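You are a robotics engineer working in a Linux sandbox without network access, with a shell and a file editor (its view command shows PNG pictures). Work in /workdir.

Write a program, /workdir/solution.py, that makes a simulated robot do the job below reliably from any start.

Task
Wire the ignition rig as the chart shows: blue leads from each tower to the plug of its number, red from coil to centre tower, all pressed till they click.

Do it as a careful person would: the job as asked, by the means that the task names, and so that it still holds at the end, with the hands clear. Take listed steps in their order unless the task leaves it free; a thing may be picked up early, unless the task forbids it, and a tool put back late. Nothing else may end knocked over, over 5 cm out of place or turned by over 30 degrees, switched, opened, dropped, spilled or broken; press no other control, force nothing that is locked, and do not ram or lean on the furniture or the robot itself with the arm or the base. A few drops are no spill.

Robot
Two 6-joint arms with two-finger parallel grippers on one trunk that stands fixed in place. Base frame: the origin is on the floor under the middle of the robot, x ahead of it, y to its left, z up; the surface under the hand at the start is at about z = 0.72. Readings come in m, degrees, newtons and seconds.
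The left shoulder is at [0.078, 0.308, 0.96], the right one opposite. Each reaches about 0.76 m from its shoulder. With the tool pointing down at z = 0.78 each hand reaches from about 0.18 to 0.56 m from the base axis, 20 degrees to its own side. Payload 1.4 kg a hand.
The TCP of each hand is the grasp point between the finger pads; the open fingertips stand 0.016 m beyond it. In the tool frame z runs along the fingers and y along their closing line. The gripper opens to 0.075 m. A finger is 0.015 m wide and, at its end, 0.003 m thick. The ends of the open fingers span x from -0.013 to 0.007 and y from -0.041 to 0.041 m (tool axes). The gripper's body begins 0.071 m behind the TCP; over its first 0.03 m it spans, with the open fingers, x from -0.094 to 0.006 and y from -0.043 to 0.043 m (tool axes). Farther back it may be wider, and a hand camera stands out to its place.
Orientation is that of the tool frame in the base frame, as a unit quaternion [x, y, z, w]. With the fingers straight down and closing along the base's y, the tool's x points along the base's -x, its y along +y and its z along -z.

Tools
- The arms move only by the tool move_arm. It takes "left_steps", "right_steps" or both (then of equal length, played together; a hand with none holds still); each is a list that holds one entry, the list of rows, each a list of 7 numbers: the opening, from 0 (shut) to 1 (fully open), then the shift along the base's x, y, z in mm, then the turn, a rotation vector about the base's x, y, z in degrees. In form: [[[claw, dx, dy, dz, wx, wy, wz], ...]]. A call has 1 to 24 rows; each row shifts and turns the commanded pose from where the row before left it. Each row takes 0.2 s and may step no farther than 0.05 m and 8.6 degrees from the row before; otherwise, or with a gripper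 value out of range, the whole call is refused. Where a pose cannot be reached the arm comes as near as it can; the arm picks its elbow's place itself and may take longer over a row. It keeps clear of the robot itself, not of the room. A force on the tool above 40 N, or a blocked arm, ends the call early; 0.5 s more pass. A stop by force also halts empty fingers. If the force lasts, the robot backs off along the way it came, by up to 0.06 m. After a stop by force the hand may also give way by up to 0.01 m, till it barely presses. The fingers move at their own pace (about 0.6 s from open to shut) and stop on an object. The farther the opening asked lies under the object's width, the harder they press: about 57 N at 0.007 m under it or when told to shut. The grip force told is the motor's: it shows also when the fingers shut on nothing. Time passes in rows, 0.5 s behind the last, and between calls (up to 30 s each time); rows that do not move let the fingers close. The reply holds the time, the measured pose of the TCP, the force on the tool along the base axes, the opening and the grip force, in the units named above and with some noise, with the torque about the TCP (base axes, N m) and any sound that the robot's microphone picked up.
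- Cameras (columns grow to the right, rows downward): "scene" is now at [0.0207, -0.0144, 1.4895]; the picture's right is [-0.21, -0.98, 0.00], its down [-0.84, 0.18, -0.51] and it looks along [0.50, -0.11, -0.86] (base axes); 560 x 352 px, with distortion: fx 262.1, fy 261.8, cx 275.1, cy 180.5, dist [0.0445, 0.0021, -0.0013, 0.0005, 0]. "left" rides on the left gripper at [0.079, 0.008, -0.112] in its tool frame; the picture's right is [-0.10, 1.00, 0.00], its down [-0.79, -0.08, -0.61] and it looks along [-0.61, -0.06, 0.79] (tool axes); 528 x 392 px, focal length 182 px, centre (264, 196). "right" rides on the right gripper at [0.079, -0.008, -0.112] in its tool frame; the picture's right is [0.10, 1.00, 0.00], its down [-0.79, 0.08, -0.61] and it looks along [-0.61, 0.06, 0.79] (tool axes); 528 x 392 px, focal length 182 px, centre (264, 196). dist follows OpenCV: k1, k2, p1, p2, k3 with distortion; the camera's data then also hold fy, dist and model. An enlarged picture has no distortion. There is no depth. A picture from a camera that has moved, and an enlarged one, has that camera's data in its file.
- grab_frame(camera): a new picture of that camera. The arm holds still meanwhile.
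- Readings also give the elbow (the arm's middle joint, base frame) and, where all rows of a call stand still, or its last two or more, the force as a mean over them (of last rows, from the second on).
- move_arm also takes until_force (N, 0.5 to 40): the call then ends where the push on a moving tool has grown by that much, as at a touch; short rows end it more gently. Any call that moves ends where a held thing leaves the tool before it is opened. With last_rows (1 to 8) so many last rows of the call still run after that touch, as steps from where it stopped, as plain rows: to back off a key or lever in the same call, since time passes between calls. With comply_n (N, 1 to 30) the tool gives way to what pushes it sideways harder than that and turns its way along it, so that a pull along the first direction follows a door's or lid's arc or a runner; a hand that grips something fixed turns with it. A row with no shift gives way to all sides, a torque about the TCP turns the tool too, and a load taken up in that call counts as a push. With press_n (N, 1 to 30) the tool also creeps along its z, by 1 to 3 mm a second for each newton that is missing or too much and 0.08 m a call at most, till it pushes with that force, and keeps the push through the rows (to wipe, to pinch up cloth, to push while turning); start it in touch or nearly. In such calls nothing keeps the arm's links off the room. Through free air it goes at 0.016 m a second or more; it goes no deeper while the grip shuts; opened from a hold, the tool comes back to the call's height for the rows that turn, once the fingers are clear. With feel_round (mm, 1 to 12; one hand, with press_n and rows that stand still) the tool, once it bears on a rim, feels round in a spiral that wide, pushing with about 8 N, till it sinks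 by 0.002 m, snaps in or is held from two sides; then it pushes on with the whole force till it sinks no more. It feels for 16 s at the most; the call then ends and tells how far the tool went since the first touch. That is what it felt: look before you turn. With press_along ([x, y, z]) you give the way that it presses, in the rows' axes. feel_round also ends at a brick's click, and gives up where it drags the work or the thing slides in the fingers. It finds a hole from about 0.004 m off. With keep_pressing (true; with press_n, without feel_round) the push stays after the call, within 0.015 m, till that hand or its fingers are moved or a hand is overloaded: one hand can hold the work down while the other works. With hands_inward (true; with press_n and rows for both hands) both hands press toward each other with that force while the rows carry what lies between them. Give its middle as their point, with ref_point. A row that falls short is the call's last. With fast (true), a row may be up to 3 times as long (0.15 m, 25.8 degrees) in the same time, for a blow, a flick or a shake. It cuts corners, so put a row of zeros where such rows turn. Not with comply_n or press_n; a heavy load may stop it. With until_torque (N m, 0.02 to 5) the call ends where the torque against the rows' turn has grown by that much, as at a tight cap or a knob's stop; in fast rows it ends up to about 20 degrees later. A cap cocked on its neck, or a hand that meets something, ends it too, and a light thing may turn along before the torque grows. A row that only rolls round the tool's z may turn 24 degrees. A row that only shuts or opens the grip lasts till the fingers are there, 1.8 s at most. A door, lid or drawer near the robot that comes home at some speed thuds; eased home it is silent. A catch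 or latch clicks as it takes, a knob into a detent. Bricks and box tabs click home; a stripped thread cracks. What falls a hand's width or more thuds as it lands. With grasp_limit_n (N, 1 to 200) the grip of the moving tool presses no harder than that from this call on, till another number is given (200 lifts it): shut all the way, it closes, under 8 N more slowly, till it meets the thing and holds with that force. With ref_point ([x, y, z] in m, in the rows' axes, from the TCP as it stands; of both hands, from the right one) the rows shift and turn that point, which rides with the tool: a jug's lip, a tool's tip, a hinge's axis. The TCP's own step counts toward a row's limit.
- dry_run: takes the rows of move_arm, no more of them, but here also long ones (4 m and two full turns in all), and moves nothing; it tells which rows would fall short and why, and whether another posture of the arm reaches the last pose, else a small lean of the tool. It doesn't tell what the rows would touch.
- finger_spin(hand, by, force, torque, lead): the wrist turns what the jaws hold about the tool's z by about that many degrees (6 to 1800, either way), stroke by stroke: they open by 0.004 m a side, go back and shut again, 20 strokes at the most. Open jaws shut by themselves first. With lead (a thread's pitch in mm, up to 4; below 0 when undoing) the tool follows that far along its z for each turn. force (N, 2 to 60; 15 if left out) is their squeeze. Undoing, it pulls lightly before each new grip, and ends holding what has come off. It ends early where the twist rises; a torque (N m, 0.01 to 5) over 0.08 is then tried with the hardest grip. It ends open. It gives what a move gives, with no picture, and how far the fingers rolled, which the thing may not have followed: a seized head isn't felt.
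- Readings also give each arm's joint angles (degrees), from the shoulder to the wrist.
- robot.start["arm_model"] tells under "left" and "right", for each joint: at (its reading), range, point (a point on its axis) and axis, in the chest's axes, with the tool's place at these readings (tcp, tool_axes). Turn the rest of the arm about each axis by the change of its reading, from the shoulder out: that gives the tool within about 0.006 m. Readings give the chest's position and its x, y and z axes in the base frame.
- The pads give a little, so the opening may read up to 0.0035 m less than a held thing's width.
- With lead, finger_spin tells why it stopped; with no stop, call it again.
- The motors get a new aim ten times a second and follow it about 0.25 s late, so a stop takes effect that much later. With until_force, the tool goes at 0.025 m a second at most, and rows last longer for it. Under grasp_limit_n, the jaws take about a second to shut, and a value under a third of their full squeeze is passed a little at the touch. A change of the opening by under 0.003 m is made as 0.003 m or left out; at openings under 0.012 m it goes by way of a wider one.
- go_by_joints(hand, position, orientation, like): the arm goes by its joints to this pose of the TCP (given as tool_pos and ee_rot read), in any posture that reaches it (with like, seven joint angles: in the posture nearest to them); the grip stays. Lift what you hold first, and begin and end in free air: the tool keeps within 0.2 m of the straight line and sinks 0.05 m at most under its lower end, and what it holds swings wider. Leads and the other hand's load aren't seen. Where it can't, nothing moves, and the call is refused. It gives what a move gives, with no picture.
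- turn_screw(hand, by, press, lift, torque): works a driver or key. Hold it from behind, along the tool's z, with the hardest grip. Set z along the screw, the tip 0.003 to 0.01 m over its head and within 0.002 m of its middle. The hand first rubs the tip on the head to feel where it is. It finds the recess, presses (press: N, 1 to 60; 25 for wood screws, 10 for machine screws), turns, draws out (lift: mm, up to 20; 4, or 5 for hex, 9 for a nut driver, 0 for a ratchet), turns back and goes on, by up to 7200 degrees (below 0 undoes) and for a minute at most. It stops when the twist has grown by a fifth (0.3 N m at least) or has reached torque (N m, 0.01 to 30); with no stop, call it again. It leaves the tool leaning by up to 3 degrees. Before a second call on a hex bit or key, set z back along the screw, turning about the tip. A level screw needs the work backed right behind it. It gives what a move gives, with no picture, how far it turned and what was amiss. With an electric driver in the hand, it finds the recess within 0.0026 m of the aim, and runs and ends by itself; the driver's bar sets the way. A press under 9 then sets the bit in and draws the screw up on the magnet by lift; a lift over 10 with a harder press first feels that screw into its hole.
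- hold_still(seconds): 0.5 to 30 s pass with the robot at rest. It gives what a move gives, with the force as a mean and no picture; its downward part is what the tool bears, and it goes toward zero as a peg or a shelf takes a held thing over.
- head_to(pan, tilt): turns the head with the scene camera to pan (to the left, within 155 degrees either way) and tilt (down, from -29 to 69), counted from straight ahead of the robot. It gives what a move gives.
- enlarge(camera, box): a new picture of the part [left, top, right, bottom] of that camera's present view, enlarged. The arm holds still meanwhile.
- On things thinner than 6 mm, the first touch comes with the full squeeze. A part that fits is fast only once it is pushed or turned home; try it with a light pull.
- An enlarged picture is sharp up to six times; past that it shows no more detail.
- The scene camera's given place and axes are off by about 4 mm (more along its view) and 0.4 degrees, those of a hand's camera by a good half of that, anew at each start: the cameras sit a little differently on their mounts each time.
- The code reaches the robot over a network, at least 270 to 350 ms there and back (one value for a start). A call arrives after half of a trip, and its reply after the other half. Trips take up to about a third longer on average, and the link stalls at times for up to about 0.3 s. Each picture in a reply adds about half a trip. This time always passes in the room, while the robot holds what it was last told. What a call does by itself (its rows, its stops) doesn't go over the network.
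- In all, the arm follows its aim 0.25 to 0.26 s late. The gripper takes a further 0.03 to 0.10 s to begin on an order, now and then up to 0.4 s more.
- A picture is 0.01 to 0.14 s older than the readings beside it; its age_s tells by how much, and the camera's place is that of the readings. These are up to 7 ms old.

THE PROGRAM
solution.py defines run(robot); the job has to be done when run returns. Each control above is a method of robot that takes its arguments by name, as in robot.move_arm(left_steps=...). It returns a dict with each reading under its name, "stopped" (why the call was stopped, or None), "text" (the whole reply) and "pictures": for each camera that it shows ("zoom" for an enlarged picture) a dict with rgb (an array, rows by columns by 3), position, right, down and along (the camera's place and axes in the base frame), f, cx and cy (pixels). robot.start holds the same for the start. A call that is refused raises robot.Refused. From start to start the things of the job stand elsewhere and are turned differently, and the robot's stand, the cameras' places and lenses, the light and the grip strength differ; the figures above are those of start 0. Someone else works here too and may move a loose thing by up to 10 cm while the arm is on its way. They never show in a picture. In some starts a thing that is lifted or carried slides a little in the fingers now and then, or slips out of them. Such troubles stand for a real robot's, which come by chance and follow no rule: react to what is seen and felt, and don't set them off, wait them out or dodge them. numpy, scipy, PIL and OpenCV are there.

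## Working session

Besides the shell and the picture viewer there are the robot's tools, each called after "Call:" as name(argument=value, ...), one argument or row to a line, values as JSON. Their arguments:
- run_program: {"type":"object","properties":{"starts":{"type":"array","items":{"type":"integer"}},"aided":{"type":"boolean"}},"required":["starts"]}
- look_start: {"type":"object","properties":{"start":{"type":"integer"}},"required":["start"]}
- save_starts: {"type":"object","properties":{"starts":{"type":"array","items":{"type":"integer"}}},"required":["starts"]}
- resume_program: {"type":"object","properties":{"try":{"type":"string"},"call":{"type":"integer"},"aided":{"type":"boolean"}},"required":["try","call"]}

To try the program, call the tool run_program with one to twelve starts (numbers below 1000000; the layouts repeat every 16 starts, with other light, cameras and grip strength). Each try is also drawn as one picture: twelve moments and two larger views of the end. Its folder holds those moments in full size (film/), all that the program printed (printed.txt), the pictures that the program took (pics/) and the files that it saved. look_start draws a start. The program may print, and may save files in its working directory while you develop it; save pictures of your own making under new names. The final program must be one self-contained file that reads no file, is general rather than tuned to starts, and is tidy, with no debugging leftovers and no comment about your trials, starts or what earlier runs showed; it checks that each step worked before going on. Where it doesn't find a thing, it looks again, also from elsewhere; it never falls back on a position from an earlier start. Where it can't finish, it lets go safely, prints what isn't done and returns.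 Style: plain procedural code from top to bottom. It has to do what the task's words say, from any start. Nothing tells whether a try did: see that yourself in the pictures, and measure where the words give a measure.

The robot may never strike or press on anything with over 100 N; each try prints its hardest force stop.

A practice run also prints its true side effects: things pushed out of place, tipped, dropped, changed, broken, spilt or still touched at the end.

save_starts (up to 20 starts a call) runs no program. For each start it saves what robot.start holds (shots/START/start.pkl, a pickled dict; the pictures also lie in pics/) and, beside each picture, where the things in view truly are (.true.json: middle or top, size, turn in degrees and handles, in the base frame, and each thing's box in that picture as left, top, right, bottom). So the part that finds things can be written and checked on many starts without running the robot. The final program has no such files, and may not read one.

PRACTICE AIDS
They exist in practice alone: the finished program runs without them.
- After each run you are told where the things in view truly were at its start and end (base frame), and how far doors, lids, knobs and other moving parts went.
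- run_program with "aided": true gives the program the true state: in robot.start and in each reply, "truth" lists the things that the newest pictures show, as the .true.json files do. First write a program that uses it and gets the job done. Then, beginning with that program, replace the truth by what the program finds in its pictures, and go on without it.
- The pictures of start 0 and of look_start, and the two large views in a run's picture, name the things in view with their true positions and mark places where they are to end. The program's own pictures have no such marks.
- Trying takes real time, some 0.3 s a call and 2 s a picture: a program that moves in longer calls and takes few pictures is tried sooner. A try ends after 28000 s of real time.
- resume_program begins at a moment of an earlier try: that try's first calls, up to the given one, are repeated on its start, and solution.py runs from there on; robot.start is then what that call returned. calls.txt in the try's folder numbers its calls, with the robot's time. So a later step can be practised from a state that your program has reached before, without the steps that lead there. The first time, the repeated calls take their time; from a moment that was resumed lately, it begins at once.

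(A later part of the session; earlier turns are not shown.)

```bash
cd /workdir; cat src/p1_head.py src/p3_move.py
```

```text
"""Wire the ignition rig: six blue leads from tower to plug, the red one from coil to centre tower.

For each lead one hand lifts it off the bench by its cable. The other hand takes a dangling boot
along its pin, the first hand then takes the second boot likewise, and each hand presses its boot
into its socket. Lengths are in metres and angles in radians unless said otherwise.
"""
from itertools import combinations, permutations
from types import SimpleNamespace

import cv2
import numpy as np
from scipy import ndimage
from scipy.optimize import least_squares
from scipy.spatial import cKDTree
from scipy.spatial.transform import Rotation

cv2.setNumThreads(1)

# ---------------------------------------------------------------- the robot

SIDE = {"left": 1.0, "right": -1.0}
OTHER = {"left": "right", "right": "left"}
JOINT_LOW = np.radians([-100, -88, 22, -88, 2, -118])
JOINT_HIGH = np.radians([100, 118, 170, 88, 178, 118])
TCP_FROM_WRIST = np.array([0.044, 0.0, 0.1663])
FULL_OPENING = 0.075
UP = np.array([0.0, 0.0, 1.0])
# Balls that wrap a finger: x, y (outward from its pad), z, radius.
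FINGER_BALLS = np.array([
    [0.001, 0.0015, 0.0125, 0.0037], [-0.004, 0.0015, 0.0125, 0.0037],
    [0.001, 0.003, 0.004, 0.005], [-0.008, 0.003, 0.004, 0.005],
    [0.000, 0.004, -0.007, 0.007], [-0.013, 0.004, -0.007, 0.007],
    [-0.002, 0.006, -0.021, 0.009], [-0.020, 0.006, -0.021, 0.009],
    [-0.005, 0.009, -0.038, 0.012], [-0.033, 0.009, -0.038, 0.012],
    [-0.008, 0.012, -0.058, 0.015], [-0.041, 0.012, -0.058, 0.015], [-0.074, 0.012, -0.062, 0.015]])
# Balls that wrap the gripper's body, its motors, the camera and its bracket (tool frame).
HAND_BALLS = np.array(
    [[x, y, -0.085, 0.018] for x in (-0.009, -0.044, -0.079) for y in (-0.028, 0.0, 0.028)]
    + [[-0.044, 0.0, z, 0.034] for z in (-0.115, -0.145, -0.175)]
    + [[0.088, 0.0, -0.123, 0.021], [0.052, 0.0, -0.126, 0.013], [0.018, 0.0, -0.126, 0.013]])

# ---------------------------------------------------------------- the bench, in the rig's frame
# The origin is on the floor under the cap's middle and x points at the coil.

TABLE_Z = 0.72
SOCKETS = {"centre tower": (0.0, 0.0, 0.845), "coil": (0.118, 0.0, 0.833)}
for _place, _number in enumerate((1, 4, 2, 5, 3, 6)):  # the firing order, clockwise
    _angle = np.radians(-30 - 60 * _place)
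    SOCKETS["tower %d" % _number] = (0.042 * np.cos(_angle), 0.042 * np.sin(_angle), 0.825)
    SOCKETS["plug %d" % _number] = (0.075 - 0.075 * ((_number - 1) % 3), -0.12 if _number < 4 else 0.12, 0.789)
SOCKETS = {name: np.array(place) for name, place in SOCKETS.items()}
RACK_HOLES = np.array([[x, y, 0.742] for x in (-0.109, 0.211)
                       for y in (0.301, 0.263, 0.225, 0.187, -0.187, -0.225, -0.263)])
LANDMARKS = np.vstack([list(SOCKETS.values()), RACK_HOLES])
TABLE = (-0.167, 0.55, -0.335, 1.3)
# Boxes (x from, x to, y from, y to, top) and upright cylinders (x, y, radius, top).
BOXES = np.array([
    TABLE + (TABLE_Z,), (-0.12, 0.152, -0.15, 0.15, 0.728),
    (-0.112, 0.098, 0.098, 0.142, 0.762), (-0.112, 0.098, -0.142, -0.098, 0.762),
    (-0.122, -0.096, 0.171, 0.317, 0.742), (0.198, 0.224, 0.171, 0.317, 0.742),
    (-0.122, -0.096, -0.279, -0.171, 0.742), (0.198, 0.224, -0.279, -0.171, 0.742),
    (-0.092, -0.05, -0.02, 0.02, 0.765),
    (-0.12, 0.18, 0.355, 0.48, 0.725), (-0.11, 0.17, 0.37, 0.47, 0.76),
    (-0.14, 0.18, 0.5, 1.3, 0.85), (0.19, 0.55, 0.45, 1.3, 0.93), (0.27, 0.55, 0.47, 1.3, 1.1)])
CYLINDERS = np.array([(0.0, 0.0, 0.06, 0.798), (0.0, 0.0, 0.045, 0.806), (0.118, 0.0, 0.027, 0.812)]
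                     + [(x, y, 0.0095, z) for x, y, z in SOCKETS.values()])
CHART_LEAN = 0.22
CHART_HEIGHT = 0.34

S = SimpleNamespace()  # all that the program knows about the present run


# ---------------------------------------------------------------- geometry

def unit(v):
    v = np.asarray(v, float)
    return v / np.maximum(np.linalg.norm(v, axis=-1, keepdims=True), 1e-12)


def norm(v):
    return np.linalg.norm(v, axis=-1)


def dot(a, b):
    return (np.asarray(a) * b).sum(-1)


def turn(axis, angle):
    """Rotation matrices about the coordinate axis 0, 1 or 2."""
    angle = np.asarray(angle, float)
    i, j = (axis + 1) % 3, (axis + 2) % 3
    R = np.zeros(angle.shape + (3, 3))
    R[..., axis, axis] = 1
    R[..., i, i] = R[..., j, j] = np.cos(angle)
    R[..., j, i] = np.sin(angle)
    R[..., i, j] = -R[..., j, i]
    return R


def rotation(vector):
    return Rotation.from_rotvec(vector).as_matrix()


def rotvec(R):
    return Rotation.from_matrix(R).as_rotvec()


def pose(R, p):
    R, p = np.asarray(R, float), np.asarray(p, float)
    T = np.zeros(np.broadcast_shapes(R.shape[:-2], p.shape[:-1]) + (4, 4))
    T[..., :3, :3], T[..., :3, 3], T[..., 3, 3] = R, p, 1
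    return T


def frame(z, x, p):
    """Pose at p with the given z axis and with its x axis as near to x as can be."""
    z = unit(z)
    x = unit(x - dot(x, z)[..., None] * z)
    x, z = np.broadcast_arrays(x, z)
    return pose(np.stack([x, np.cross(z, x), z], -1), p)


def inverse(T):
    R = np.swapaxes(T[..., :3, :3], -1, -2)
    return pose(R, -(R @ T[..., :3, 3:])[..., 0])


def carry(T, points):
    """Points given in the frame T, expressed in the frame that T is given in."""
    points = np.asarray(points, float)
    if points.ndim == 1:
        return T[..., :3, :3] @ points + T[..., :3, 3]
    return points @ np.swapaxes(T[..., :3, :3], -1, -2) + T[..., None, :3, 3]


def shifted(T, shift):
    return pose(T[..., :3, :3], T[..., :3, 3] + shift)


def nudge(six):
    return pose(rotation(six[3:]), six[:3])


def heading(angle):
    return np.stack([np.cos(angle), np.sin(angle), np.zeros_like(angle)], -1)


def arm_chain(hand, q):
    """Tool pose, and the places of shoulder, elbow, wrist and wrist motor, for joint angles q."""
    s = SIDE[hand]
    R = turn(2, -s * q[..., 0])
    shoulder = np.array([0.06, 0.3 * s, 0.96]) + R @ [0.02, 0, 0]
    R = R @ turn(1, q[..., 1])
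    elbow = shoulder + R @ [0, 0, 0.264]
    R = R @ turn(1, q[..., 2] - np.pi / 2)
    wrist = elbow + R @ [0.245, 0, 0.06]
    R = R @ turn(1, q[..., 3])
    centre = wrist + R @ [0.074, 0, 0]
    motor = centre + R @ [0, 0, 0.05]
    R = R @ turn(2, s * (q[..., 4] - np.pi / 2)) @ turn(0, -s * q[..., 5]) @ turn(1, np.pi / 2)
    return pose(R, centre + R @ TCP_FROM_WRIST), shoulder, elbow, wrist, motor


def forward(hand, q):
    return arm_chain(hand, q)[0]


def gravity_load(hand, q):
    """Rough torques (N m) that the arm's own weight puts on its joints."""
    T, _, elbow, wrist, motor = arm_chain(hand, q[..., None, :] + 1e-4 * np.eye(7, 6))
    energy = 9.8 * (1.25 * elbow + 0.7 * wrist + 0.35 * motor + carry(T, [-0.024, 0, -0.12]))[..., 2]
    return (energy[..., 6:] - energy[..., :6]) / 1e-4


def joints_for(hand, T):
    """Joint angles that put the tool at T; NaN where it is out of reach."""
    s = SIDE[hand]
    R = T[..., :3, :3]
    w = T[..., :3, 3] - R @ TCP_FROM_WRIST - [0.06, 0.3 * s, 0.96]
    bearing = np.arctan2(w[..., 1], w[..., 0])
    M = turn(2, -bearing) @ R @ turn(1, -np.pi / 2)
    yaw = np.arcsin(np.clip(M[..., 1, 0], -1, 1))
    pitch = np.arctan2(-M[..., 2, 0], M[..., 0, 0])
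    roll = np.arctan2(-M[..., 1, 2], M[..., 1, 1])
    out = np.hypot(w[..., 0], w[..., 1]) - 0.02 - 0.074 * np.cos(pitch)
    up = w[..., 2] + 0.074 * np.sin(pitch)
    upper, fore = 0.264, np.hypot(0.245, 0.06)
    c = (out ** 2 + up ** 2 - upper ** 2 - fore ** 2) / (2 * upper * fore)
    bend = np.arccos(np.where(np.abs(c) <= 1, c, np.nan))
    q2 = np.arctan2(out, up) - np.arctan2(fore * np.sin(bend), upper + fore * np.cos(bend))
    q3 = bend + np.arctan2(0.06, 0.245)
    return np.stack([-s * bearing, q2, q3, pitch - q2 - q3 + np.pi / 2, np.pi / 2 + s * yaw, -s * roll], -1)


def joint_room(hand, q):
    """How far the true joint angles q are from the nearest end stop; negative where out of reach."""
    read = q - S.calibration[OFFSETS[hand]]
    return np.nan_to_num(np.minimum(read - JOINT_LOW, JOINT_HIGH - read).min(-1), nan=-9.0)


# ---------------------------------------------------------------- clearances

def hand_balls(opening):
    finger = FINGER_BALLS + [0, opening / 2, 0, 0]
    return np.vstack([finger, finger * [1, -1, 1, 1], HAND_BALLS])


def arm_balls(hand, q, opening):
    """Centres and radii of balls that wrap hand and arm; the fingers come first."""
    T, shoulder, elbow, wrist, motor = arm_chain(hand, q)
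    balls = hand_balls(opening)
    links = [motor, wrist] + [elbow + t * (wrist - elbow) for t in (0.75, 0.5, 0.25, 0.0)]
    links += [shoulder + t * (elbow - shoulder) for t in (0.7, 0.4)]
    centres = np.concatenate([carry(T, balls[:, :3]), np.stack(links, -2)], -2)
    return centres, np.r_[balls[:, 3], 0.042, 0.048, 0.045, 0.045, 0.05, 0.06, 0.05, 0.05]


def box_distance(dx, dy, dz):
    outside = np.sqrt(np.maximum(dx, 0) ** 2 + np.maximum(dy, 0) ** 2 + np.maximum(dz, 0) ** 2)
    return outside + np.minimum(np.maximum(np.maximum(dx, dy), dz), 0)


def bench_distance(points):
    """Signed distance from base-frame points to the bench and all that stands on it."""
    x, y, z = np.moveaxis(to_rig(points).astype(np.float32), -1, 0)
    d = np.full(x.shape, 1.0, np.float32)
    for x0, x1, y0, y1, top in BOXES.astype(np.float32):
        d = np.minimum(d, box_distance(np.maximum(x0 - x, x - x1), np.maximum(y0 - y, y - y1), z - top))
    near = (np.abs(x - 0.02) < 0.22) & (np.abs(y) < 0.22) & (z < 0.96)
    xn, yn, zn = x[near][:, None], y[near][:, None], z[near][:, None]
    posts = np.vstack([CYLINDERS] + [np.r_[SOCKETS[name][:2], 0.009, SOCKETS[name][2] + 0.025] for name in S.plugged])
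    radial = np.hypot(xn - posts[:, 0], yn - posts[:, 1]) - posts[:, 2]
    d[near] = np.minimum(d[near], box_distance(radial, -1.0, zn - posts[:, 3]).min(-1))
    cx, cy, yaw, half = S.chart
    ahead = (x - cx) * np.cos(yaw) + (y - cy) * np.sin(yaw)
    aside = (y - cy) * np.cos(yaw) - (x - cx) * np.sin(yaw)
    front = (z - TABLE_Z) * np.sin(CHART_LEAN) - ahead * np.cos(CHART_LEAN)
    return np.minimum(d, box_distance(front, np.abs(aside) - half, z - TABLE_Z - CHART_HEIGHT))


def trunk_distance(points):
    """Signed distance to the plate that carries the arms and to the camera's mast."""
    x, y, z = np.moveaxis(points, -1, 0)
    plate = box_distance(np.abs(x - 0.035) - 0.12, np.abs(y) - 0.41, np.abs(z - 0.86) - 0.04)
    return np.minimum(plate, np.hypot(x + 0.03, y) - 0.08)


def room_gaps(hand, q, opening):
    """Gap between each ball of the arm and the fixed things."""
    centres, radii = arm_balls(hand, q, opening)
    d = np.minimum(bench_distance(centres), trunk_distance(centres)) - radii
    d[..., -2:] = np.maximum(d[..., -2:], 0.05)
    own = norm(centres[..., :-8, None, :] - centres[..., None, -2:, :]).min(-1) - radii[:-8] - 0.045
    d[..., :-8] = np.minimum(d[..., :-8], own)
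    return d


def arms_gap(hand, q, opening, other_q, other_opening):
    """Smallest gap between the two arms, both where they are and where the robot reads them to be."""
    gaps = []
    for part in (0, 1):
        a, ra = arm_balls(hand, q - part * S.calibration[OFFSETS[hand]], opening)
        b, rb = arm_balls(OTHER[hand], other_q - part * S.calibration[OFFSETS[OTHER[hand]]], other_opening)
        square = dot(a, a)[..., :, None] + dot(b, b)[..., None, :] - 2 * a @ np.swapaxes(b, -1, -2)
        gaps.append((np.sqrt(np.maximum(square, 0)) - ra[:, None] - rb).min((-1, -2)))
    return np.minimum(*gaps)


def sight_gap(eye, target, centres, radii):
    """By how much the balls miss the line of sight from eye to target."""
    eye, span = np.asarray(eye)[..., None, :], (np.asarray(target) - eye)[..., None, :]
    t = np.clip(dot(centres - eye, span) / dot(span, span), 0, 1)
    return (norm(centres - eye - t[..., None] * span) - radii).min(-1)


# ---------------------------------------------------------------- moving

USUAL_REST = np.radians([-40.0, -20.0, 100.0, 60.0, 90.0, 0.0])


def take_readings(reply):
    S.last = reply
    S.read = {hand: pose(Rotation.from_quat(reply[hand + "_ee_rot"]).as_matrix(), reply[hand + "_tool_pos"]) for hand in SIDE}


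def call(name, **arguments):
    reply = getattr(S.robot, name)(**arguments)
    if "time_s" in reply:
        take_readings(reply)
    S.clicks += "snap" in str(reply.get("heard"))
    S.pops += "pop" in str(reply.get("heard"))
    return reply


def read_pose(hand):
    return S.read[hand]


def joints(hand):
    """The true joint angles of an arm."""
    q = joints_for(hand, read_pose(hand))
    if np.isnan(q).any():
        q = np.radians(S.last[hand + "_joint angles"])[[0, 1, 3, 4, 5, 6]]
    return q + joint_error(hand, gravity_load(hand, q), S.calibration)


def tool(hand):
    """The true pose of a hand's tool."""
    return forward(hand, joints(hand))


def opening(hand):
    return S.last[hand + "_opening"]


def as_read(hand, q):
    """The tool's pose as the robot reads it at the true joint angles q."""
    return forward(hand, q - joint_error(hand, gravity_load(hand, q - S.calibration[OFFSETS[hand]]), S.calibration))


def play(paths, origin=None, **options):
    """Send each hand through its list of poses (as read), one to a row. Gives the reason for a stop, or None.

    The rows start from the measured pose, or from origin where the robot is known to aim elsewhere.
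    """
    length = max(len(path) for path in paths.values())
    steps = {}
    for hand, path in paths.items():
        poses = np.array([read_pose(hand) if origin is None else origin] + list(path) + [path[-1]] * (length - len(path)))
        shifts = np.diff(poses[:, :3, 3], axis=0) * 1000
        turns = np.degrees(rotvec(poses[1:, :3, :3] @ np.swapaxes(poses[:-1, :3, :3], -1, -2)))
        claw = np.full((length, 1), np.clip(S.claw[hand] / FULL_OPENING, 0, 1))
        steps[hand + "_steps"] = np.hstack([claw, shifts, turns])
    parts = 1 + np.max([np.maximum(norm(rows[:, 1:4]) / 45, norm(rows[:, 4:]) / 8) for rows in steps.values()], 0).astype(int)
    for key, rows in steps.items():
        steps[key] = np.repeat(np.c_[rows[:, 0], rows[:, 1:] / parts[:, None]], parts, 0).round(4).tolist()
    for first in range(0, parts.sum(), 24):
        reply = call("move_arm", **{key: [rows[first:first + 24]] for key, rows in steps.items()}, **options)
        if reply["stopped"]:
            return reply["stopped"]
    return None


def stay(hand, rows=1, **options):
    return play({hand: [read_pose(hand)] * rows}, **options)


def wait(seconds):
    call("hold_still", seconds=max(0.5, seconds))


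def set_grip(hand, width, **options):
    S.claw[hand] = width
    stay(hand, **options)


def eased(count):
    """Fractions of a way for so many rows, slow at both ends."""
    t = np.arange(1, count + 1) / count
    return 0.4 * t + 0.6 * t * t * (3 - 2 * t)


def between(A, B, fractions):
    """Poses on the straight way from A to B."""
    t = np.asarray(fractions)[:, None]
    return pose(rotation(t * rotvec(B[:3, :3] @ A[:3, :3].T)) @ A[:3, :3], A[:3, 3] + t * (B[:3, 3] - A[:3, 3]))


def glide(goals, speed=0.1, **options):
    """Move the tools in straight lines to true poses."""
    ways = {hand: (read_pose(hand), as_read(hand, joints_for(hand, T))) for hand, T in goals.items()}
    if any(np.isnan(B).any() for _, B in ways.values()):
        return "out of reach"
    count = max(max(norm(B[:3, 3] - A[:3, 3]) / (0.2 * speed), norm(rotvec(B[:3, :3] @ A[:3, :3].T)) / min(0.1, 1.2 * speed))
                for A, B in ways.values())
    return play({hand: between(A, B, eased(int(count) + 1)) for hand, (A, B) in ways.items()}, **options)


def settle(hand, T, point=np.zeros(3), tolerance=0.001, tries=4):
    """Correct the aim until a point of the tool has come to rest where the true pose T has it."""
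    goal = as_read(hand, joints_for(hand, T))
    if np.isnan(goal).any():
        return False
    for attempt in range(tries + 1):
        now = read_pose(hand)
        shift, twist = carry(goal, point) - carry(now, point), rotvec(goal[:3, :3] @ now[:3, :3].T)
        if norm(shift) < tolerance and norm(twist) < 0.035:
            return True
        if attempt == tries or norm(shift) > 0.03 or norm(twist) > 0.25:
            return False
        R = rotation(0.5 * twist) @ now[:3, :3]
        if play({hand: [pose(R, carry(now, point) + 0.7 * shift - R @ point)]}):
            return False


def reach_for(hand, q, places, point=np.zeros(3)):
    """The joint angles q with shoulder and elbow changed so that a point of the tool comes to the places."""
    q = q.copy()
    for _ in range(4):
        p = carry(forward(hand, q[:, None] + 1e-4 * np.eye(4, 6) * [1, 1, 1, 0, 0, 0]), point)
        J = (p[:, :3] - p[:, 3:]) / 1e-4
        q[:, :3] += np.linalg.solve(J @ np.swapaxes(J, 1, 2) + 1e-4 * np.eye(3), J @ (places - p[:, 3])[..., None])[..., 0]
    return q


def way_points(way, step, straight):
    """Configurations of both arms (rows of 2 x 6 angles) on a way through the given ones."""
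    pieces = [np.linspace(a, b, int(np.abs(b - a).max() / step) + 2) for a, b in zip(way, way[1:])]
    for piece in pieces if straight else []:
        for k, hand in enumerate(SIDE):
            piece[:, k] = reach_for(hand, piece[:, k], np.linspace(*forward(hand, piece[[0, -1], k])[:, :3, 3], len(piece)))
    return np.concatenate([pieces[0][:1]] + [piece[1:] for piece in pieces])


def strand_gap(hand, q, width):
    """Gap between an arm and the cables that are already plugged."""
    if not len(S.strands):
        return np.ones(q.shape[:-1])
    centres, radii = arm_balls(hand, q, width)
    return (cKDTree(S.strands).query(centres, distance_upper_bound=0.12)[0].clip(max=1) - radii).min(-1)


def way_lack(way, moving, extra):
    """How much room a way of both arms lacks, beyond what its two ends lack."""
    q = way_points(way, 0.07, extra is not None)
    width = {hand: max(opening(hand), S.claw[hand]) for hand in SIDE}
    gaps = [1.5 * (arms_gap("left", q[:, 0], width["left"], q[:, 1], width["right"]) - 0.03)]
    for k, hand in enumerate(SIDE):
        if hand in moving:
            gaps.append(room_gaps(hand, q[:, k], width[hand]).min(-1) - 0.035)
            gaps.append(strand_gap(hand, q[:, k], width[hand]) - 0.02)
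            gaps.append(0.2 * np.minimum(joint_room(hand, q[:, k]), q[:, k, 2] - 0.3) - 0.005)
    if extra:
        gaps += list(extra(dict(zip(SIDE, (q[:, 0], q[:, 1])))))
    gaps, gone = np.array(gaps), np.r_[0, np.cumsum(np.abs(np.diff(q, axis=0)).max((1, 2)))]
    allowed = np.minimum(0, np.minimum(gaps[:, :1] + 0.05 * gone, gaps[:, -1:] + 0.05 * (gone[-1] - gone)))
    lack = np.maximum(allowed - gaps - 0.004, 0)
    return lack.max() + lack.sum(0).mean()


def find_way(start, end, moving, extra):
    """Configurations of both arms that lead from start to end with the least lack of room; None if that is too much."""
    free = np.array([[hand in moving] for hand in SIDE])
    best = trial = (way_lack([start, end], moving, extra), [start, end])
    for attempt in range(600):
        if best[0] <= 0.00002 * max(attempt - 50, 0):
            break
        phase = attempt % 150
        if phase < 35 or len(trial[1]) == 2:
            spread = 0.1 + 0.014 * min(phase, 35)
            vias = [start + (t + S.random.normal(0, spread / 3, (2, 1))) * (end - start) - [0, spread, spread / 2, 0, 0, 0]
                    + S.random.normal(0, spread, (2, 6)) for t in ((0.5,) if attempt < 14 else (0.25, 0.75))]
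        else:
            vias = [q + S.random.normal(0, S.random.uniform(0.05, 0.35), (2, 6)) * (S.random.random((2, 6)) < 0.4) for q in trial[1][1:-1]]
        way = [start] + [np.where(free, np.clip(q, JOINT_LOW + 0.1, JOINT_HIGH - 0.1), start) for q in vias] + [end]
        lack = way_lack(way, moving, extra)
        if lack < trial[0] or phase == 0:
            trial = (lack, way)
        best = min(best, trial, key=lambda found: found[0])
    say('   way', attempt, round(best[0], 3)) if attempt > 60 else 0
    return best[1] if best[0] < 0.02 else None


def travel(goals, speed=0.2, extra=None, **options):
    """Move to true joint angles on a way that keeps clear of things.

    With a load, extra(q) gives its gaps, and the TCPs go in straight pieces.
    """
    start = np.array([joints(hand) for hand in SIDE])
    end = np.array([goals.get(hand, start[k]) for k, hand in enumerate(SIDE)])
    way = None if np.isnan(end).any() else find_way(start, end, goals, extra)
    if way is None:
        return False
    q = way_points(way, 0.005, extra is not None)
    poses = {hand: as_read(hand, q[:, k]) for k, hand in enumerate(SIDE) if hand in goals}
    cost = np.max([np.maximum(norm(np.diff(T[:, :3, 3], axis=0)) / (0.2 * min(speed, 0.17)),
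                              norm(rotvec(T[1:, :3, :3] @ np.swapaxes(T[:-1, :3, :3], -1, -2))) / min(0.1, 0.8 * speed))
                   for T in poses.values()], 0)
    cost = np.r_[0, np.cumsum(cost)]
    rows = np.minimum(np.searchsorted(cost, eased(int(cost[-1]) + 2) * cost[-1] - 1e-9), len(q) - 1)
    return not play({hand: T[rows] for hand, T in poses.items()}, **options)


def choose_rests():
    """For each arm a high posture that leaves the scene camera a free view of the bench."""
    bench = carry(rig_pose(), [[x, y, 0.73] for x in (-0.14, 0.05, 0.3) for y in np.arange(-0.33, 0.4, 0.06)])
    for hand in SIDE:
        q = np.clip(USUAL_REST + S.random.normal(0, 0.3, (400, 6)) * [1.3, 0.6, 1, 1, 0.5, 0], JOINT_LOW + 0.15, JOINT_HIGH - 0.15)
        q = q[(room_gaps(hand, q, FULL_OPENING).min(-1) > 0.045) & (q[:, 1] > -0.65)]
        centres, radii = arm_balls(hand, q, FULL_OPENING)
        gap = sight_gap(camera_now("scene")[:3, 3], bench, centres[:, None], radii).min(-1)
        S.rest[hand] = q[(np.minimum(gap, 0.02) - 0.02 * norm(q - USUAL_REST)).argmax()]


def rest(*hands):
    return all([travel({hand: S.rest[hand]}) for hand in hands if norm(joints(hand) - S.rest[hand]) > 0.1])


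def begin(robot):
    S.robot = robot
    take_readings(robot.start)
    S.random = np.random.default_rng(0)
    S.calibration = np.zeros(len(CALIBRATION_SPREAD))
    S.calibration[0] = 0.5
    S.covariance = np.diag(CALIBRATION_SPREAD ** 2)
    S.claw = {hand: FULL_OPENING for hand in SIDE}
    S.rest = {hand: USUAL_REST for hand in SIDE}
    S.hand_view = make_view("left", robot.start["pictures"]["left"])
    S.chart = (0.23, 0.0, 0.0, 0.3)
    S.plugged = {}
    S.held = {}
    S.clicks = S.pops = 0
    S.missed = []
    S.plugged_lines = []
    S.strands = np.zeros((0, 3))
```

```bash
cd /workdir; cat src/p9_seat.py src/p9_wire.py
```

```text
# ---------------------------------------------------------------- pressing the boots in

PIN_LENGTH = PIN_TIP[2] - BARREL_BASE
HOVER = 0.022


def slack(A, B):
    """How much farther apart two boots of a lead could be."""
    beyond = TAIL_END - [0.03, 0, 0]
    return CABLE_LENGTH - 0.1 - norm(carry(A, beyond) - carry(B, beyond))


def winding(T, toward):
    """By what angle a cable from the fingers toward a point misses the hand's body and the boot that they hold."""
    way = unit(((toward - T[..., :3, 3])[..., None, :] @ T[..., :3, :3])[..., 0, :])
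    angles = np.radians(np.arange(50, 226, 12))
    return np.arccos((way[..., :1] * np.sin(angles) + way[..., 2:] * np.cos(angles)).max(-1).clip(-1, 1))


def carrying(plan):
    """The gaps that the held boots and their cable need on a way."""
    def gaps(q):
        tools = [forward(hand, q[hand]) for hand in S.held]
        boots = [T @ held for T, held in zip(tools, S.held.values())]
        both = boots + [S.plugged[name] for name in plan.names if name in S.plugged]
        return ([bench_distance(carry(B, PIN_TIP)) - 0.025 for B in boots] + [slack(*both)]
                + [0.02 * (winding(T, carry(B, TAIL_END - [0.03, 0, 0])) - 0.7) for T, B in zip(tools, both[::-1])])
    return gaps


def over_socket(hand, name, angle, height):
    """The tool's pose that has the pin's tip at a height over a socket."""
    return shifted(seated(name, angle), (PIN_LENGTH + height) * UP) @ inverse(S.held[hand])


def waiting_posture(hand, own, busy):
    """Where a hand can wait with its boot while the other works at the pose busy: cost and joint angles."""
    other, count = OTHER[hand], 4000
    shifts = S.random.normal(size=(count, 3)) * [0.07, 0.07, 0.04] + [0, 0.05 * SIDE[hand], 0.07]
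    turns = S.random.normal(0, 0.3, (count, 3))
    T = pose(rotation(turns) @ own[:3, :3], own[:3, 3] + shifts)
    q = joints_for(hand, T)
    seated_boot = shifted(busy @ S.held[other], -(HOVER + PIN_LENGTH) * UP)
    cost = (3 * norm(shifts) + 0.5 * norm(turns) + 60 * np.maximum(0.015 - slack(T @ S.held[hand], seated_boot), 0)
            + 20 * np.maximum(0.12 - np.minimum(joint_room(hand, q), np.nan_to_num(q[:, 2]) - 0.35), 0)
            + 60 * np.maximum(0.05 - bench_distance(carry(T @ S.held[hand], PIN_TIP)), 0))
    index = np.argsort(cost)[:900]
    index = index[cost[index] < 20]
    if not len(index):
        return np.inf, np.full(6, np.nan)
    q, cost = q[index], cost[index]
    gaps = [room_gaps(hand, q, 0.01).min(1), strand_gap(hand, q, 0.01) + 0.015]
    for way in (busy, shifted(busy, -(HOVER + PIN_LENGTH) * UP), backed(shifted(busy, -HOVER * UP), 0.04)):
        posture = joints_for(other, way)
        if not np.isnan(posture).any():
            gaps.append(arms_gap(hand, q, 0.01, posture, RELEASE_OPENING))
    gap = np.min(gaps, 0)
    cost = cost + 80 * np.maximum(0.04 - gap, 0) + 99 * (gap < 0.01)
    return cost.min(), q[cost.argmin()]


def push(hand, point, aim, upright, force, rocking=0.0):
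    """Aim the soft joints so that a point of the tool pushes straight down with a force. Gives the new aim.

    A sideways force that goes round once frees a pin that sticks.
    """
    q = joints_for(hand, pose(upright, carry(read_pose(hand), point) - upright @ point))
    sideways = np.vstack([np.zeros(3), rocking * heading(np.linspace(0, 2 * np.pi, 9 if rocking else 0)), np.zeros((2, 3))])
    goals = forward(hand, q + (sideways - force * UP) @ yielding(hand, q, point).T)
    if np.isnan(goals).any():
        return aim
    rows = 2 + int(norm(rotvec(goals[0, :3, :3] @ aim[:3, :3].T)) / 0.05)
    stopped = play({hand: list(between(aim, goals[0], np.arange(1, rows + 1) / rows)) + list(goals[1:])}, aim)
    return read_pose(hand) if stopped else goals[0]


def push_to_click(hand, point, aim, forces):
    """Push harder step by step, and ease off at the click. Gives whether it came."""
    clicks, start, upright = S.clicks, carry(read_pose(hand), point), read_pose(hand)[:3, :3]
    for force in forces:
        aim = push(hand, point, aim, upright, force, 2.0 * (force > 12))
        gone = carry(read_pose(hand), point) - start
        say('   push', force, (gone * 1000).round(1), F(hand).round())
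        if S.clicks > clicks or S.last["stopped"] or norm(gone[:2]) > 0.006 + 0.0004 * force:
            break
    push(hand, point, aim, upright, 0)
    return S.clicks > clicks


def pull_out(hand):
    """Draw the held boot straight out of its socket. Gives whether it came."""
    aim, tip, force = read_pose(hand), carry(S.held[hand], PIN_TIP), 4
    upright, heights = aim[:3, :3], [carry(aim, tip)[2]]
    while len(heights) < 17 and heights[-1] < heights[0] + PIN_LENGTH + 0.004 and holds_boot(hand):
        aim = push(hand, tip, aim, upright, -force)
        heights.append(carry(read_pose(hand), tip)[2])
        say('   pull', force, round(1000 * (heights[-1] - heights[0]), 1), F(hand).round(), opening(hand))
        force = min(force + 4, 36) if heights[-1] < heights[-2] + 0.003 else max(force - 4, 6)
    push(hand, tip, aim, upright, 0)
    return holds_boot(hand) and heights[-1] > heights[0] + PIN_LENGTH


def inched(hand, point, shifts):
    """Poses (as read) that shift a point of the tool by shoulder and elbow alone, as the soft wrist sticks in small moves."""
    now = read_pose(hand)
    q = np.tile(np.nan_to_num(joints_for(hand, now)), (len(shifts), 1))
    return forward(hand, reach_for(hand, q, carry(now, point) + shifts, point))


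def inch(hand, point, shift):
    return play({hand: inched(hand, point, np.outer(eased(1 + int(norm(shift) / 0.005)), shift))})


def sight_pin(hand, colour, hole, reach, lowered=False):
    """Find the held pin's tip and a socket's hole in one picture of the hand's camera. Gives the hole or None."""
    view = look(hand, np.vstack([hole, carry(tool(hand) @ S.held[hand], np.array([PIN_TIP, TAIL_END, BOOT_TOP]))]), 0.017)
    B = tool(hand) @ S.held[hand]
    shift, share = centre_pin(view, colour, B)
    if share > 0.6 and not lowered:
        B = shifted(B, shift)
        S.held[hand] = inverse(tool(hand)) @ B
    hole, score = find_hole(view, hole, reach, [B])
    keep('pin', view, B, hole)
    say('   pin', ((carry(B, PIN_TIP) - hole) * 1000).round(1), round(score, 2), round(share, 2), (shift * 1000).round(1))
    return hole if score > 0.28 else None


def lower_pin(hand, colour, hole):
    """Let the pin down for as long as the pictures show it sinking. Gives the arm's aim once it is in the hole.

    Where it lands on the rim instead, that tells its true range from the camera, and it is lifted again.
    """
    point, aim, sunk = carry(S.held[hand], PIN_TIP), read_pose(hand), 0.0
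    start = carry(tool(hand), point) - hole
    drops = np.r_[eased(4) * (start[2] + 0.006), start[2] + 0.008 + 0.002 * np.arange(4)]
    path = inched(hand, point, -np.outer(drops, UP) - start * [0.7, 0.7, 0])
    for first, last in ((0, 4), (4, 6), (6, 8)):
        if play({hand: path[first:last]}, aim):
            return None
        aim, found = path[last - 1], sight_pin(hand, colour, hole, 0.005, lowered=True)
        tip = carry(tool(hand), point)
        way = camera_now(hand)[:3, 3] - tip
        way, offset = way / way[2], tip - (hole if found is None else found)
        before, sunk = sunk, -offset[2] - (0.002 if found is None else -dot(offset[:2], way[:2]) / dot(way[:2], way[:2]))
        say('   sunk', round(sunk * 1000, 1), ((tip - hole) * 1000).round(1), F(hand).round())
        if sunk < before + 0.001:
            break
        if sunk > 0.0045:
            return aim
    if found is not None:
        S.held[hand] = inverse(tool(hand)) @ shifted(tool(hand) @ S.held[hand], -0.8 * np.clip(offset[2] + 0.0007, -0.003, 0.003) * way)
    play({hand: path[[1, 0]]}, aim)
    inch(hand, point, 0.004 * UP)
    return None


def steer_in(hand, name, colour):
    """Bring the pin close over a socket and let it down, again and again till it is in the hole.

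    Gives the aim that the arm is left with, or None.
    """
    hole, unseen = socket_place(name), 0
    for step in range(24):
        found = sight_pin(hand, colour, hole, 0.012 if step == unseen else 0.006)
        hole, unseen = (hole, unseen + 1) if found is None else (found, unseen)
        if unseen > 3 or not holds_boot(hand):
            return None
        point = carry(S.held[hand], PIN_TIP)
        offset = carry(tool(hand), point) - hole
        miss = norm(offset[:2])
        if found is None or offset[2] > 0.005 or miss > 0.0008 + 0.00002 * step:
            if inch(hand, point, max(offset[2] - 0.009, 0.003 if miss < 0.004 else 0.006) * UP - offset):
                return None
            continue
        aim = lower_pin(hand, colour, hole)
        if aim is not None:
            return aim
    return None


def press_home(hand, name, colour, B):
    """Press a boot that stands in its socket home with the shut fingertips. Gives whether it clicked."""
    leans, tilts = (a.ravel() for a in np.meshgrid(np.radians([-30, -15, 0, 15, 30]), np.radians([12, 20, 30])))
    R = seated(name, HEADINGS)[:, None, :3, :3] @ turn(0, leans) @ turn(1, -tilts)
    corners = np.broadcast_to(np.c_[0 * leans + 0.004, 0.0025 * np.sign(leans), 0 * leans + 0.016], R.shape[:-1])
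    T = pose(R, carry(B, BOOT_TOP) - dot(R, corners[..., None, :]))
    q = np.nan_to_num(joints_for(hand, T))
    gap = arms_gap(hand, q, 0.0, joints(OTHER[hand]), opening(OTHER[hand]))
    cost = pressing_costs(hand, T, corners, 0.0) + 5 * leans ** 2 + 0.5 * norm(q - joints(hand)) + 80 * np.maximum(0.035 - gap, 0)
    T, corner = T.reshape(-1, 4, 4)[cost.argmin()], corners.reshape(-1, 3)[cost.argmin()]
    S.claw[hand] = 0.0
    say('press', name, round(cost.min(), 1))
    if cost.min() > 50 or not travel({hand: joints_for(hand, shifted(T, 0.035 * UP))}, 0.1):
        return False
    glide({hand: shifted(T, 0.015 * UP)}, 0.05)
    for step in range(8):
        views = boot_views(hand, B, 0.016)
        spread = np.array([0.002 if step else 0.004] * 2 + [0.002, 0.06, 0.06, 0.15])
        found, shares, _ = fit_boot(views, colour, B, spread, spread)
        way = found[:3, 3] - views[0].T[:3, 3]
        B = shifted(found, way * (B[2, 3] - found[2, 3]) / way[2])
        offset = carry(tool(hand), corner) - carry(B, BOOT_TOP)
        keep('hand', views, B); say('   top', shares.round(2), (offset * 1000).round(1))
        if offset[2] < 0.0075 and norm(offset[:2]) < 0.002:
            break
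        inch(hand, corner, max(offset[2] - 0.008, 0.005) * UP - offset)
    path, clicked = inched(hand, corner, np.outer(eased(4), -offset - 0.004 * UP)), False
    if shares.max() > 0.25 and not play({hand: path}):
        clicked = push_to_click(hand, corner, path[-1], (6, 11, 16, 20, 24, 28, 32, 35))
    glide({hand: shifted(T, 0.035 * UP)}, 0.06)
    return clicked


def insert(hand, name, angle, colour):
    """Put the held boot's pin into a socket and press till it clicks. Gives whether it did."""
    for _ in range(2):
        T = over_socket(hand, name, angle, HOVER)
        if glide({hand: T}, 0.05) or not holds_boot(hand):
            return False
        settle(hand, T, carry(S.held[hand], PIN_TIP), 0.005, 2)
        say('   hover', np.degrees(rotvec(tool(hand)[:3, :3] @ T[:3, :3].T)).round(1), F(hand).round())
        aim, tip = steer_in(hand, name, colour), carry(S.held[hand], PIN_TIP)
        if aim is not None:
            clicked = push_to_click(hand, tip, aim, (6, 11, 15, 19, 22))
            proud = PIN_LENGTH + (carry(tool(hand), tip) - socket_place(name))[2]
            say('   eased', clicked, ((carry(tool(hand), tip) - socket_place(name)) * 1000).round(1), F(hand).round())
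            if clicked or proud < 0.01:
                let_go(hand, RELEASE_OPENING, 0.04)
                B = shifted(seated(name, angle), max(proud, 0.003) * UP)
                return clicked or any(press_home(hand, name, colour, B) for _ in range(3))
        glide({hand: shifted(tool(hand), 0.025 * UP)}, 0.05)
        measure_grip(hand, colour, 0.0012)
    return False


def seat_boot(plan):
    """Press in one of the held boots; the other hand, if it holds one too, waits nearby."""
    best = best_seating(plan)
    share, angles = best.sockets, best.angles
    if best.anew:
        say('regrip', best.anew)
        plan.failed[share[best.anew[0]]] *= 0.5
        let_go(best.anew[0], TAKE_OPENING, STAND_OFF)
        return
    hover = {hand: over_socket(hand, share[hand], angles[hand], HOVER) for hand in S.held}
    hand, goals = next(iter(S.held)), {}
    if len(S.held) == 2:
        waits = {hand: waiting_posture(hand, hover[hand], hover[OTHER[hand]]) for hand in SIDE}
        hand = max(SIDE, key=lambda hand: waits[hand][0])
        goals[OTHER[hand]] = waits[OTHER[hand]][1]
        say('waits', {h: round(w[0], 1) for h, w in waits.items()})
    name = share[hand]
    goals[hand] = joints_for(hand, shifted(hover[hand], 0.015 * UP))
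    say('seat', hand, name, {h: np.degrees(t).round() for h, t in angles.items()}, 'cost %.1f' % best.cost, np.degrees(rotvec(S.held[hand][:3, :3].T)).round())
    if travel(goals, 0.12, carrying(plan)) and holds_boot(hand) and measure_grip(hand, plan.colour, 0.0012):
        cost = heading_costs(plan)
        if cost[best.index] > cost.min() + 2 or hand in best_seating(plan).anew:
            return
        if insert(hand, name, angles[hand], plan.colour):
            S.plugged[name] = seated(name, angles[hand])
            rest(hand)
            return
    say('seat failed')
    plan.failed[name] += 3 + 5 * (off_heading(angles[hand]) < 0.4)
    if hand not in S.held:
        rest(hand)


def unplug(name, colour):
    """Take a seated boot by its tail and draw it out again."""
    B = S.plugged.pop(name)
    k = off_heading(tail_heading(B)).argmin()
    costs = {hand: seating_costs(hand, name, GRIPS)[:, k] + S.random.uniform(0, 0.7, len(GRIPS)) for hand in SIDE}
    hand = min(SIDE, key=lambda hand: costs[hand].min())
    grip = GRIPS[costs[hand].argmin()]
    rest(OTHER[hand])
    S.claw[hand] = RELEASE_OPENING
    if travel({hand: joints_for(hand, backed(B @ grip, 0.04))}):
        for distance in (0.025, 0.012, 0.0):
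            spread = np.array([0.003, 0.003, 0.002, 0.02, 0.02, 0.15])
            B, shares, _ = fit_boot(boot_views(hand, B, 0.018), colour, B, spread, spread)
            say('   seated', shares.round(2))
            glide({hand: backed(B @ grip, distance)}, 0.04)
            settle(hand, backed(B @ grip, distance), tolerance=0.0015)
        set_grip(hand, 0.0)
        S.held[hand] = inverse(tool(hand)) @ B
        if holds_boot(hand) and pull_out(hand):
            measure_grip(hand, colour, 0.002)
            return
        let_go(hand, RELEASE_OPENING)
    S.plugged[name] = seated(name, tail_heading(B))


# ---------------------------------------------------------------- the job

JOBS = [(("tower %d" % n, "plug %d" % n), "blue") for n in (1, 2, 5, 6, 3, 4)] + [(("coil", "centre tower"), "red")]
TRIES = 30
PATCH = np.array([0.2, 0.15])


def colour_at(name):
    return "red" if name in ("coil", "centre tower") else "blue"


def patch_to_search(colour, searched):
    """The middle of the patch where the scene camera sees the most loose cable and the least has been searched."""
    rest(*SIDE)
    view = look("scene", carry(rig_pose(), [[x, y, TABLE_Z] for x in (-0.2, 0.35) for y in (-0.4, 0.45)]), 0.0)
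    image = ridge(view, colour)
    for line in S.plugged_lines:
        explain([view], [image], line, 0.008)
    seen = at_height(view, crest_pixels(image, 2000), TABLE_Z + 0.01)
    seen = seen[bench_distance(seen) > -0.04]
    weight, seen = 1 + 3 * on_rig(seen) * (len(S.plugged) < 6), to_rig(seen)[:, :2]
    centres = np.array([(x, y) for x in np.arange(-0.04, 0.2, 0.03) for y in np.arange(-0.26, 0.29, 0.03)])
    amount = np.exp(-(((seen - centres[:, None]) / (0.8 * PATCH)) ** 4).sum(-1)) @ weight + 30 * np.abs(centres[:, 1])
    for place in searched:
        amount = amount * (1 - 0.5 * np.exp(-(norm(centres - to_rig(place)[:2]) / 0.15) ** 2))
    return carry(rig_pose(), np.r_[centres[amount.argmax()], TABLE_Z + 0.005])


def fetch(colour):
    """Pick a loose lead up by its cable. Gives the hand that holds it, or None."""
    searched = []
    for _ in range(8):
        searched.append(patch_to_search(colour, searched))
        hand = pick_from(searched[-1], PATCH, colour)
        say('pick', to_rig(searched[-1]), hand)
        if hand:
            return hand
    return None


def inspect():
    """Look the rig over: strike off the sockets that are seen to be empty, and trace the plugged cables."""
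    hand = max(SIDE, key=lambda hand: SIDE[hand] * rig_pose()[1, 3])
    rest(OTHER[hand])
    views = survey(hand, carry(rig_pose(), [0.02, 0.0, 0.79]), [0.2, 0.2])
    ridges = {colour: [ridge(view, colour) for view in views] for colour in ("blue", "red")}
    S.plugged_lines = []
    for name, B in list(S.plugged.items()):
        if max(find_hole(view, socket_place(name), 0.004)[1] for view in views) > 0.38:
            say('EMPTY', name)
            del S.plugged[name]
            continue
        options = seated(name, tail_heading(B) + np.radians(np.arange(-45, 46, 5)))
        stubs = carry(options, TAIL_END - np.outer([0.002, 0.005, 0.008], [1, 0, 0]))
        B = S.plugged[name] = options[cable_score(views, ridges[colour_at(name)], stubs).mean(1).argmax()]
        S.plugged_lines.append(trace_from_boot(views, ridges[colour_at(name)], B))
    S.strands = np.vstack([np.zeros((0, 3))] + S.plugged_lines)
    keep('rig', views)
    say('inspect', [6 * len(l) - 6 for l in S.plugged_lines])


def wire(names, colour):
    """Put in one lead, starting afresh from whatever state a mishap leaves. Gives whether it is in."""
    plan = make_plan(names, colour)
    for _ in range(TRIES):
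        for hand in [hand for hand in S.held if not holds_boot(hand)]:
            say('lost', hand, opening(hand))
            let_go(hand, TAKE_OPENING)
        home = [name for name in names if name in S.plugged]
        checkpoint(names=names)
        if len(home) == 2:
            return True
        if len(home) + len(S.held) == 2:
            seat_boot(plan)
        elif home:
            unplug(home[0], colour)
        else:
            holder = next(iter(S.held), None) or fetch(colour)
            if holder is None:
                break
            if tool(holder)[2, 3] < 1.15:
                rest(OTHER[holder])
                hoist(holder)
                present(holder, -S.held[holder][:3, 0] if holder in S.held else np.zeros(3))
            trouble = take_boot(holder, plan)
            say('take', trouble)
            if trouble == "lost":
                let_go(holder, TAKE_OPENING)
            elif trouble:
                lay_down(holder)
    return False


def set_up(robot):
    begin(robot)
    rest(*SIDE)
    if not find_rig():
        return False
    find_chart()
    choose_rests()
    calibrated = []
    for hand in SIDE:
        calibrated.append(calibrate_arm(hand) or calibrate_arm(hand))
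        rest(hand)
    say('set up', calibrated, S.calibration[:4], np.round(S.chart, 3))
    return all(calibrated)


def open_jobs():
    return [(names, colour) for names, colour in JOBS if not all(name in S.plugged for name in names)]


def free_hands():
    """Put down whatever the hands hold."""
    holders = list(S.held) or [hand for hand in SIDE if holds_cable(hand)]
    for hand in holders[1:]:
        let_go(hand, TAKE_OPENING)
    for hand in holders[:1]:
        if len(S.plugged) % 2:
            let_go(hand, TAKE_OPENING)
        else:
            lay_down(hand)


def wire_all():
    for _ in range(3):
        for names, colour in open_jobs():
            say('JOB', names)
            if not wire(names, colour):
                say('JOB FAILED')
                free_hands()
            inspect()


def run(robot):
    try:
        if set_up(robot):
            wire_all()
        else:
            print("The rig could not be found and measured.")
    except robot.Refused as refusal:
        print("The robot refused a call:", refusal)
        free_hands()
    rest(*SIDE)
    for names, colour in open_jobs():
        print("Not done: the %s lead from %s to %s." % (colour, *names))
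```

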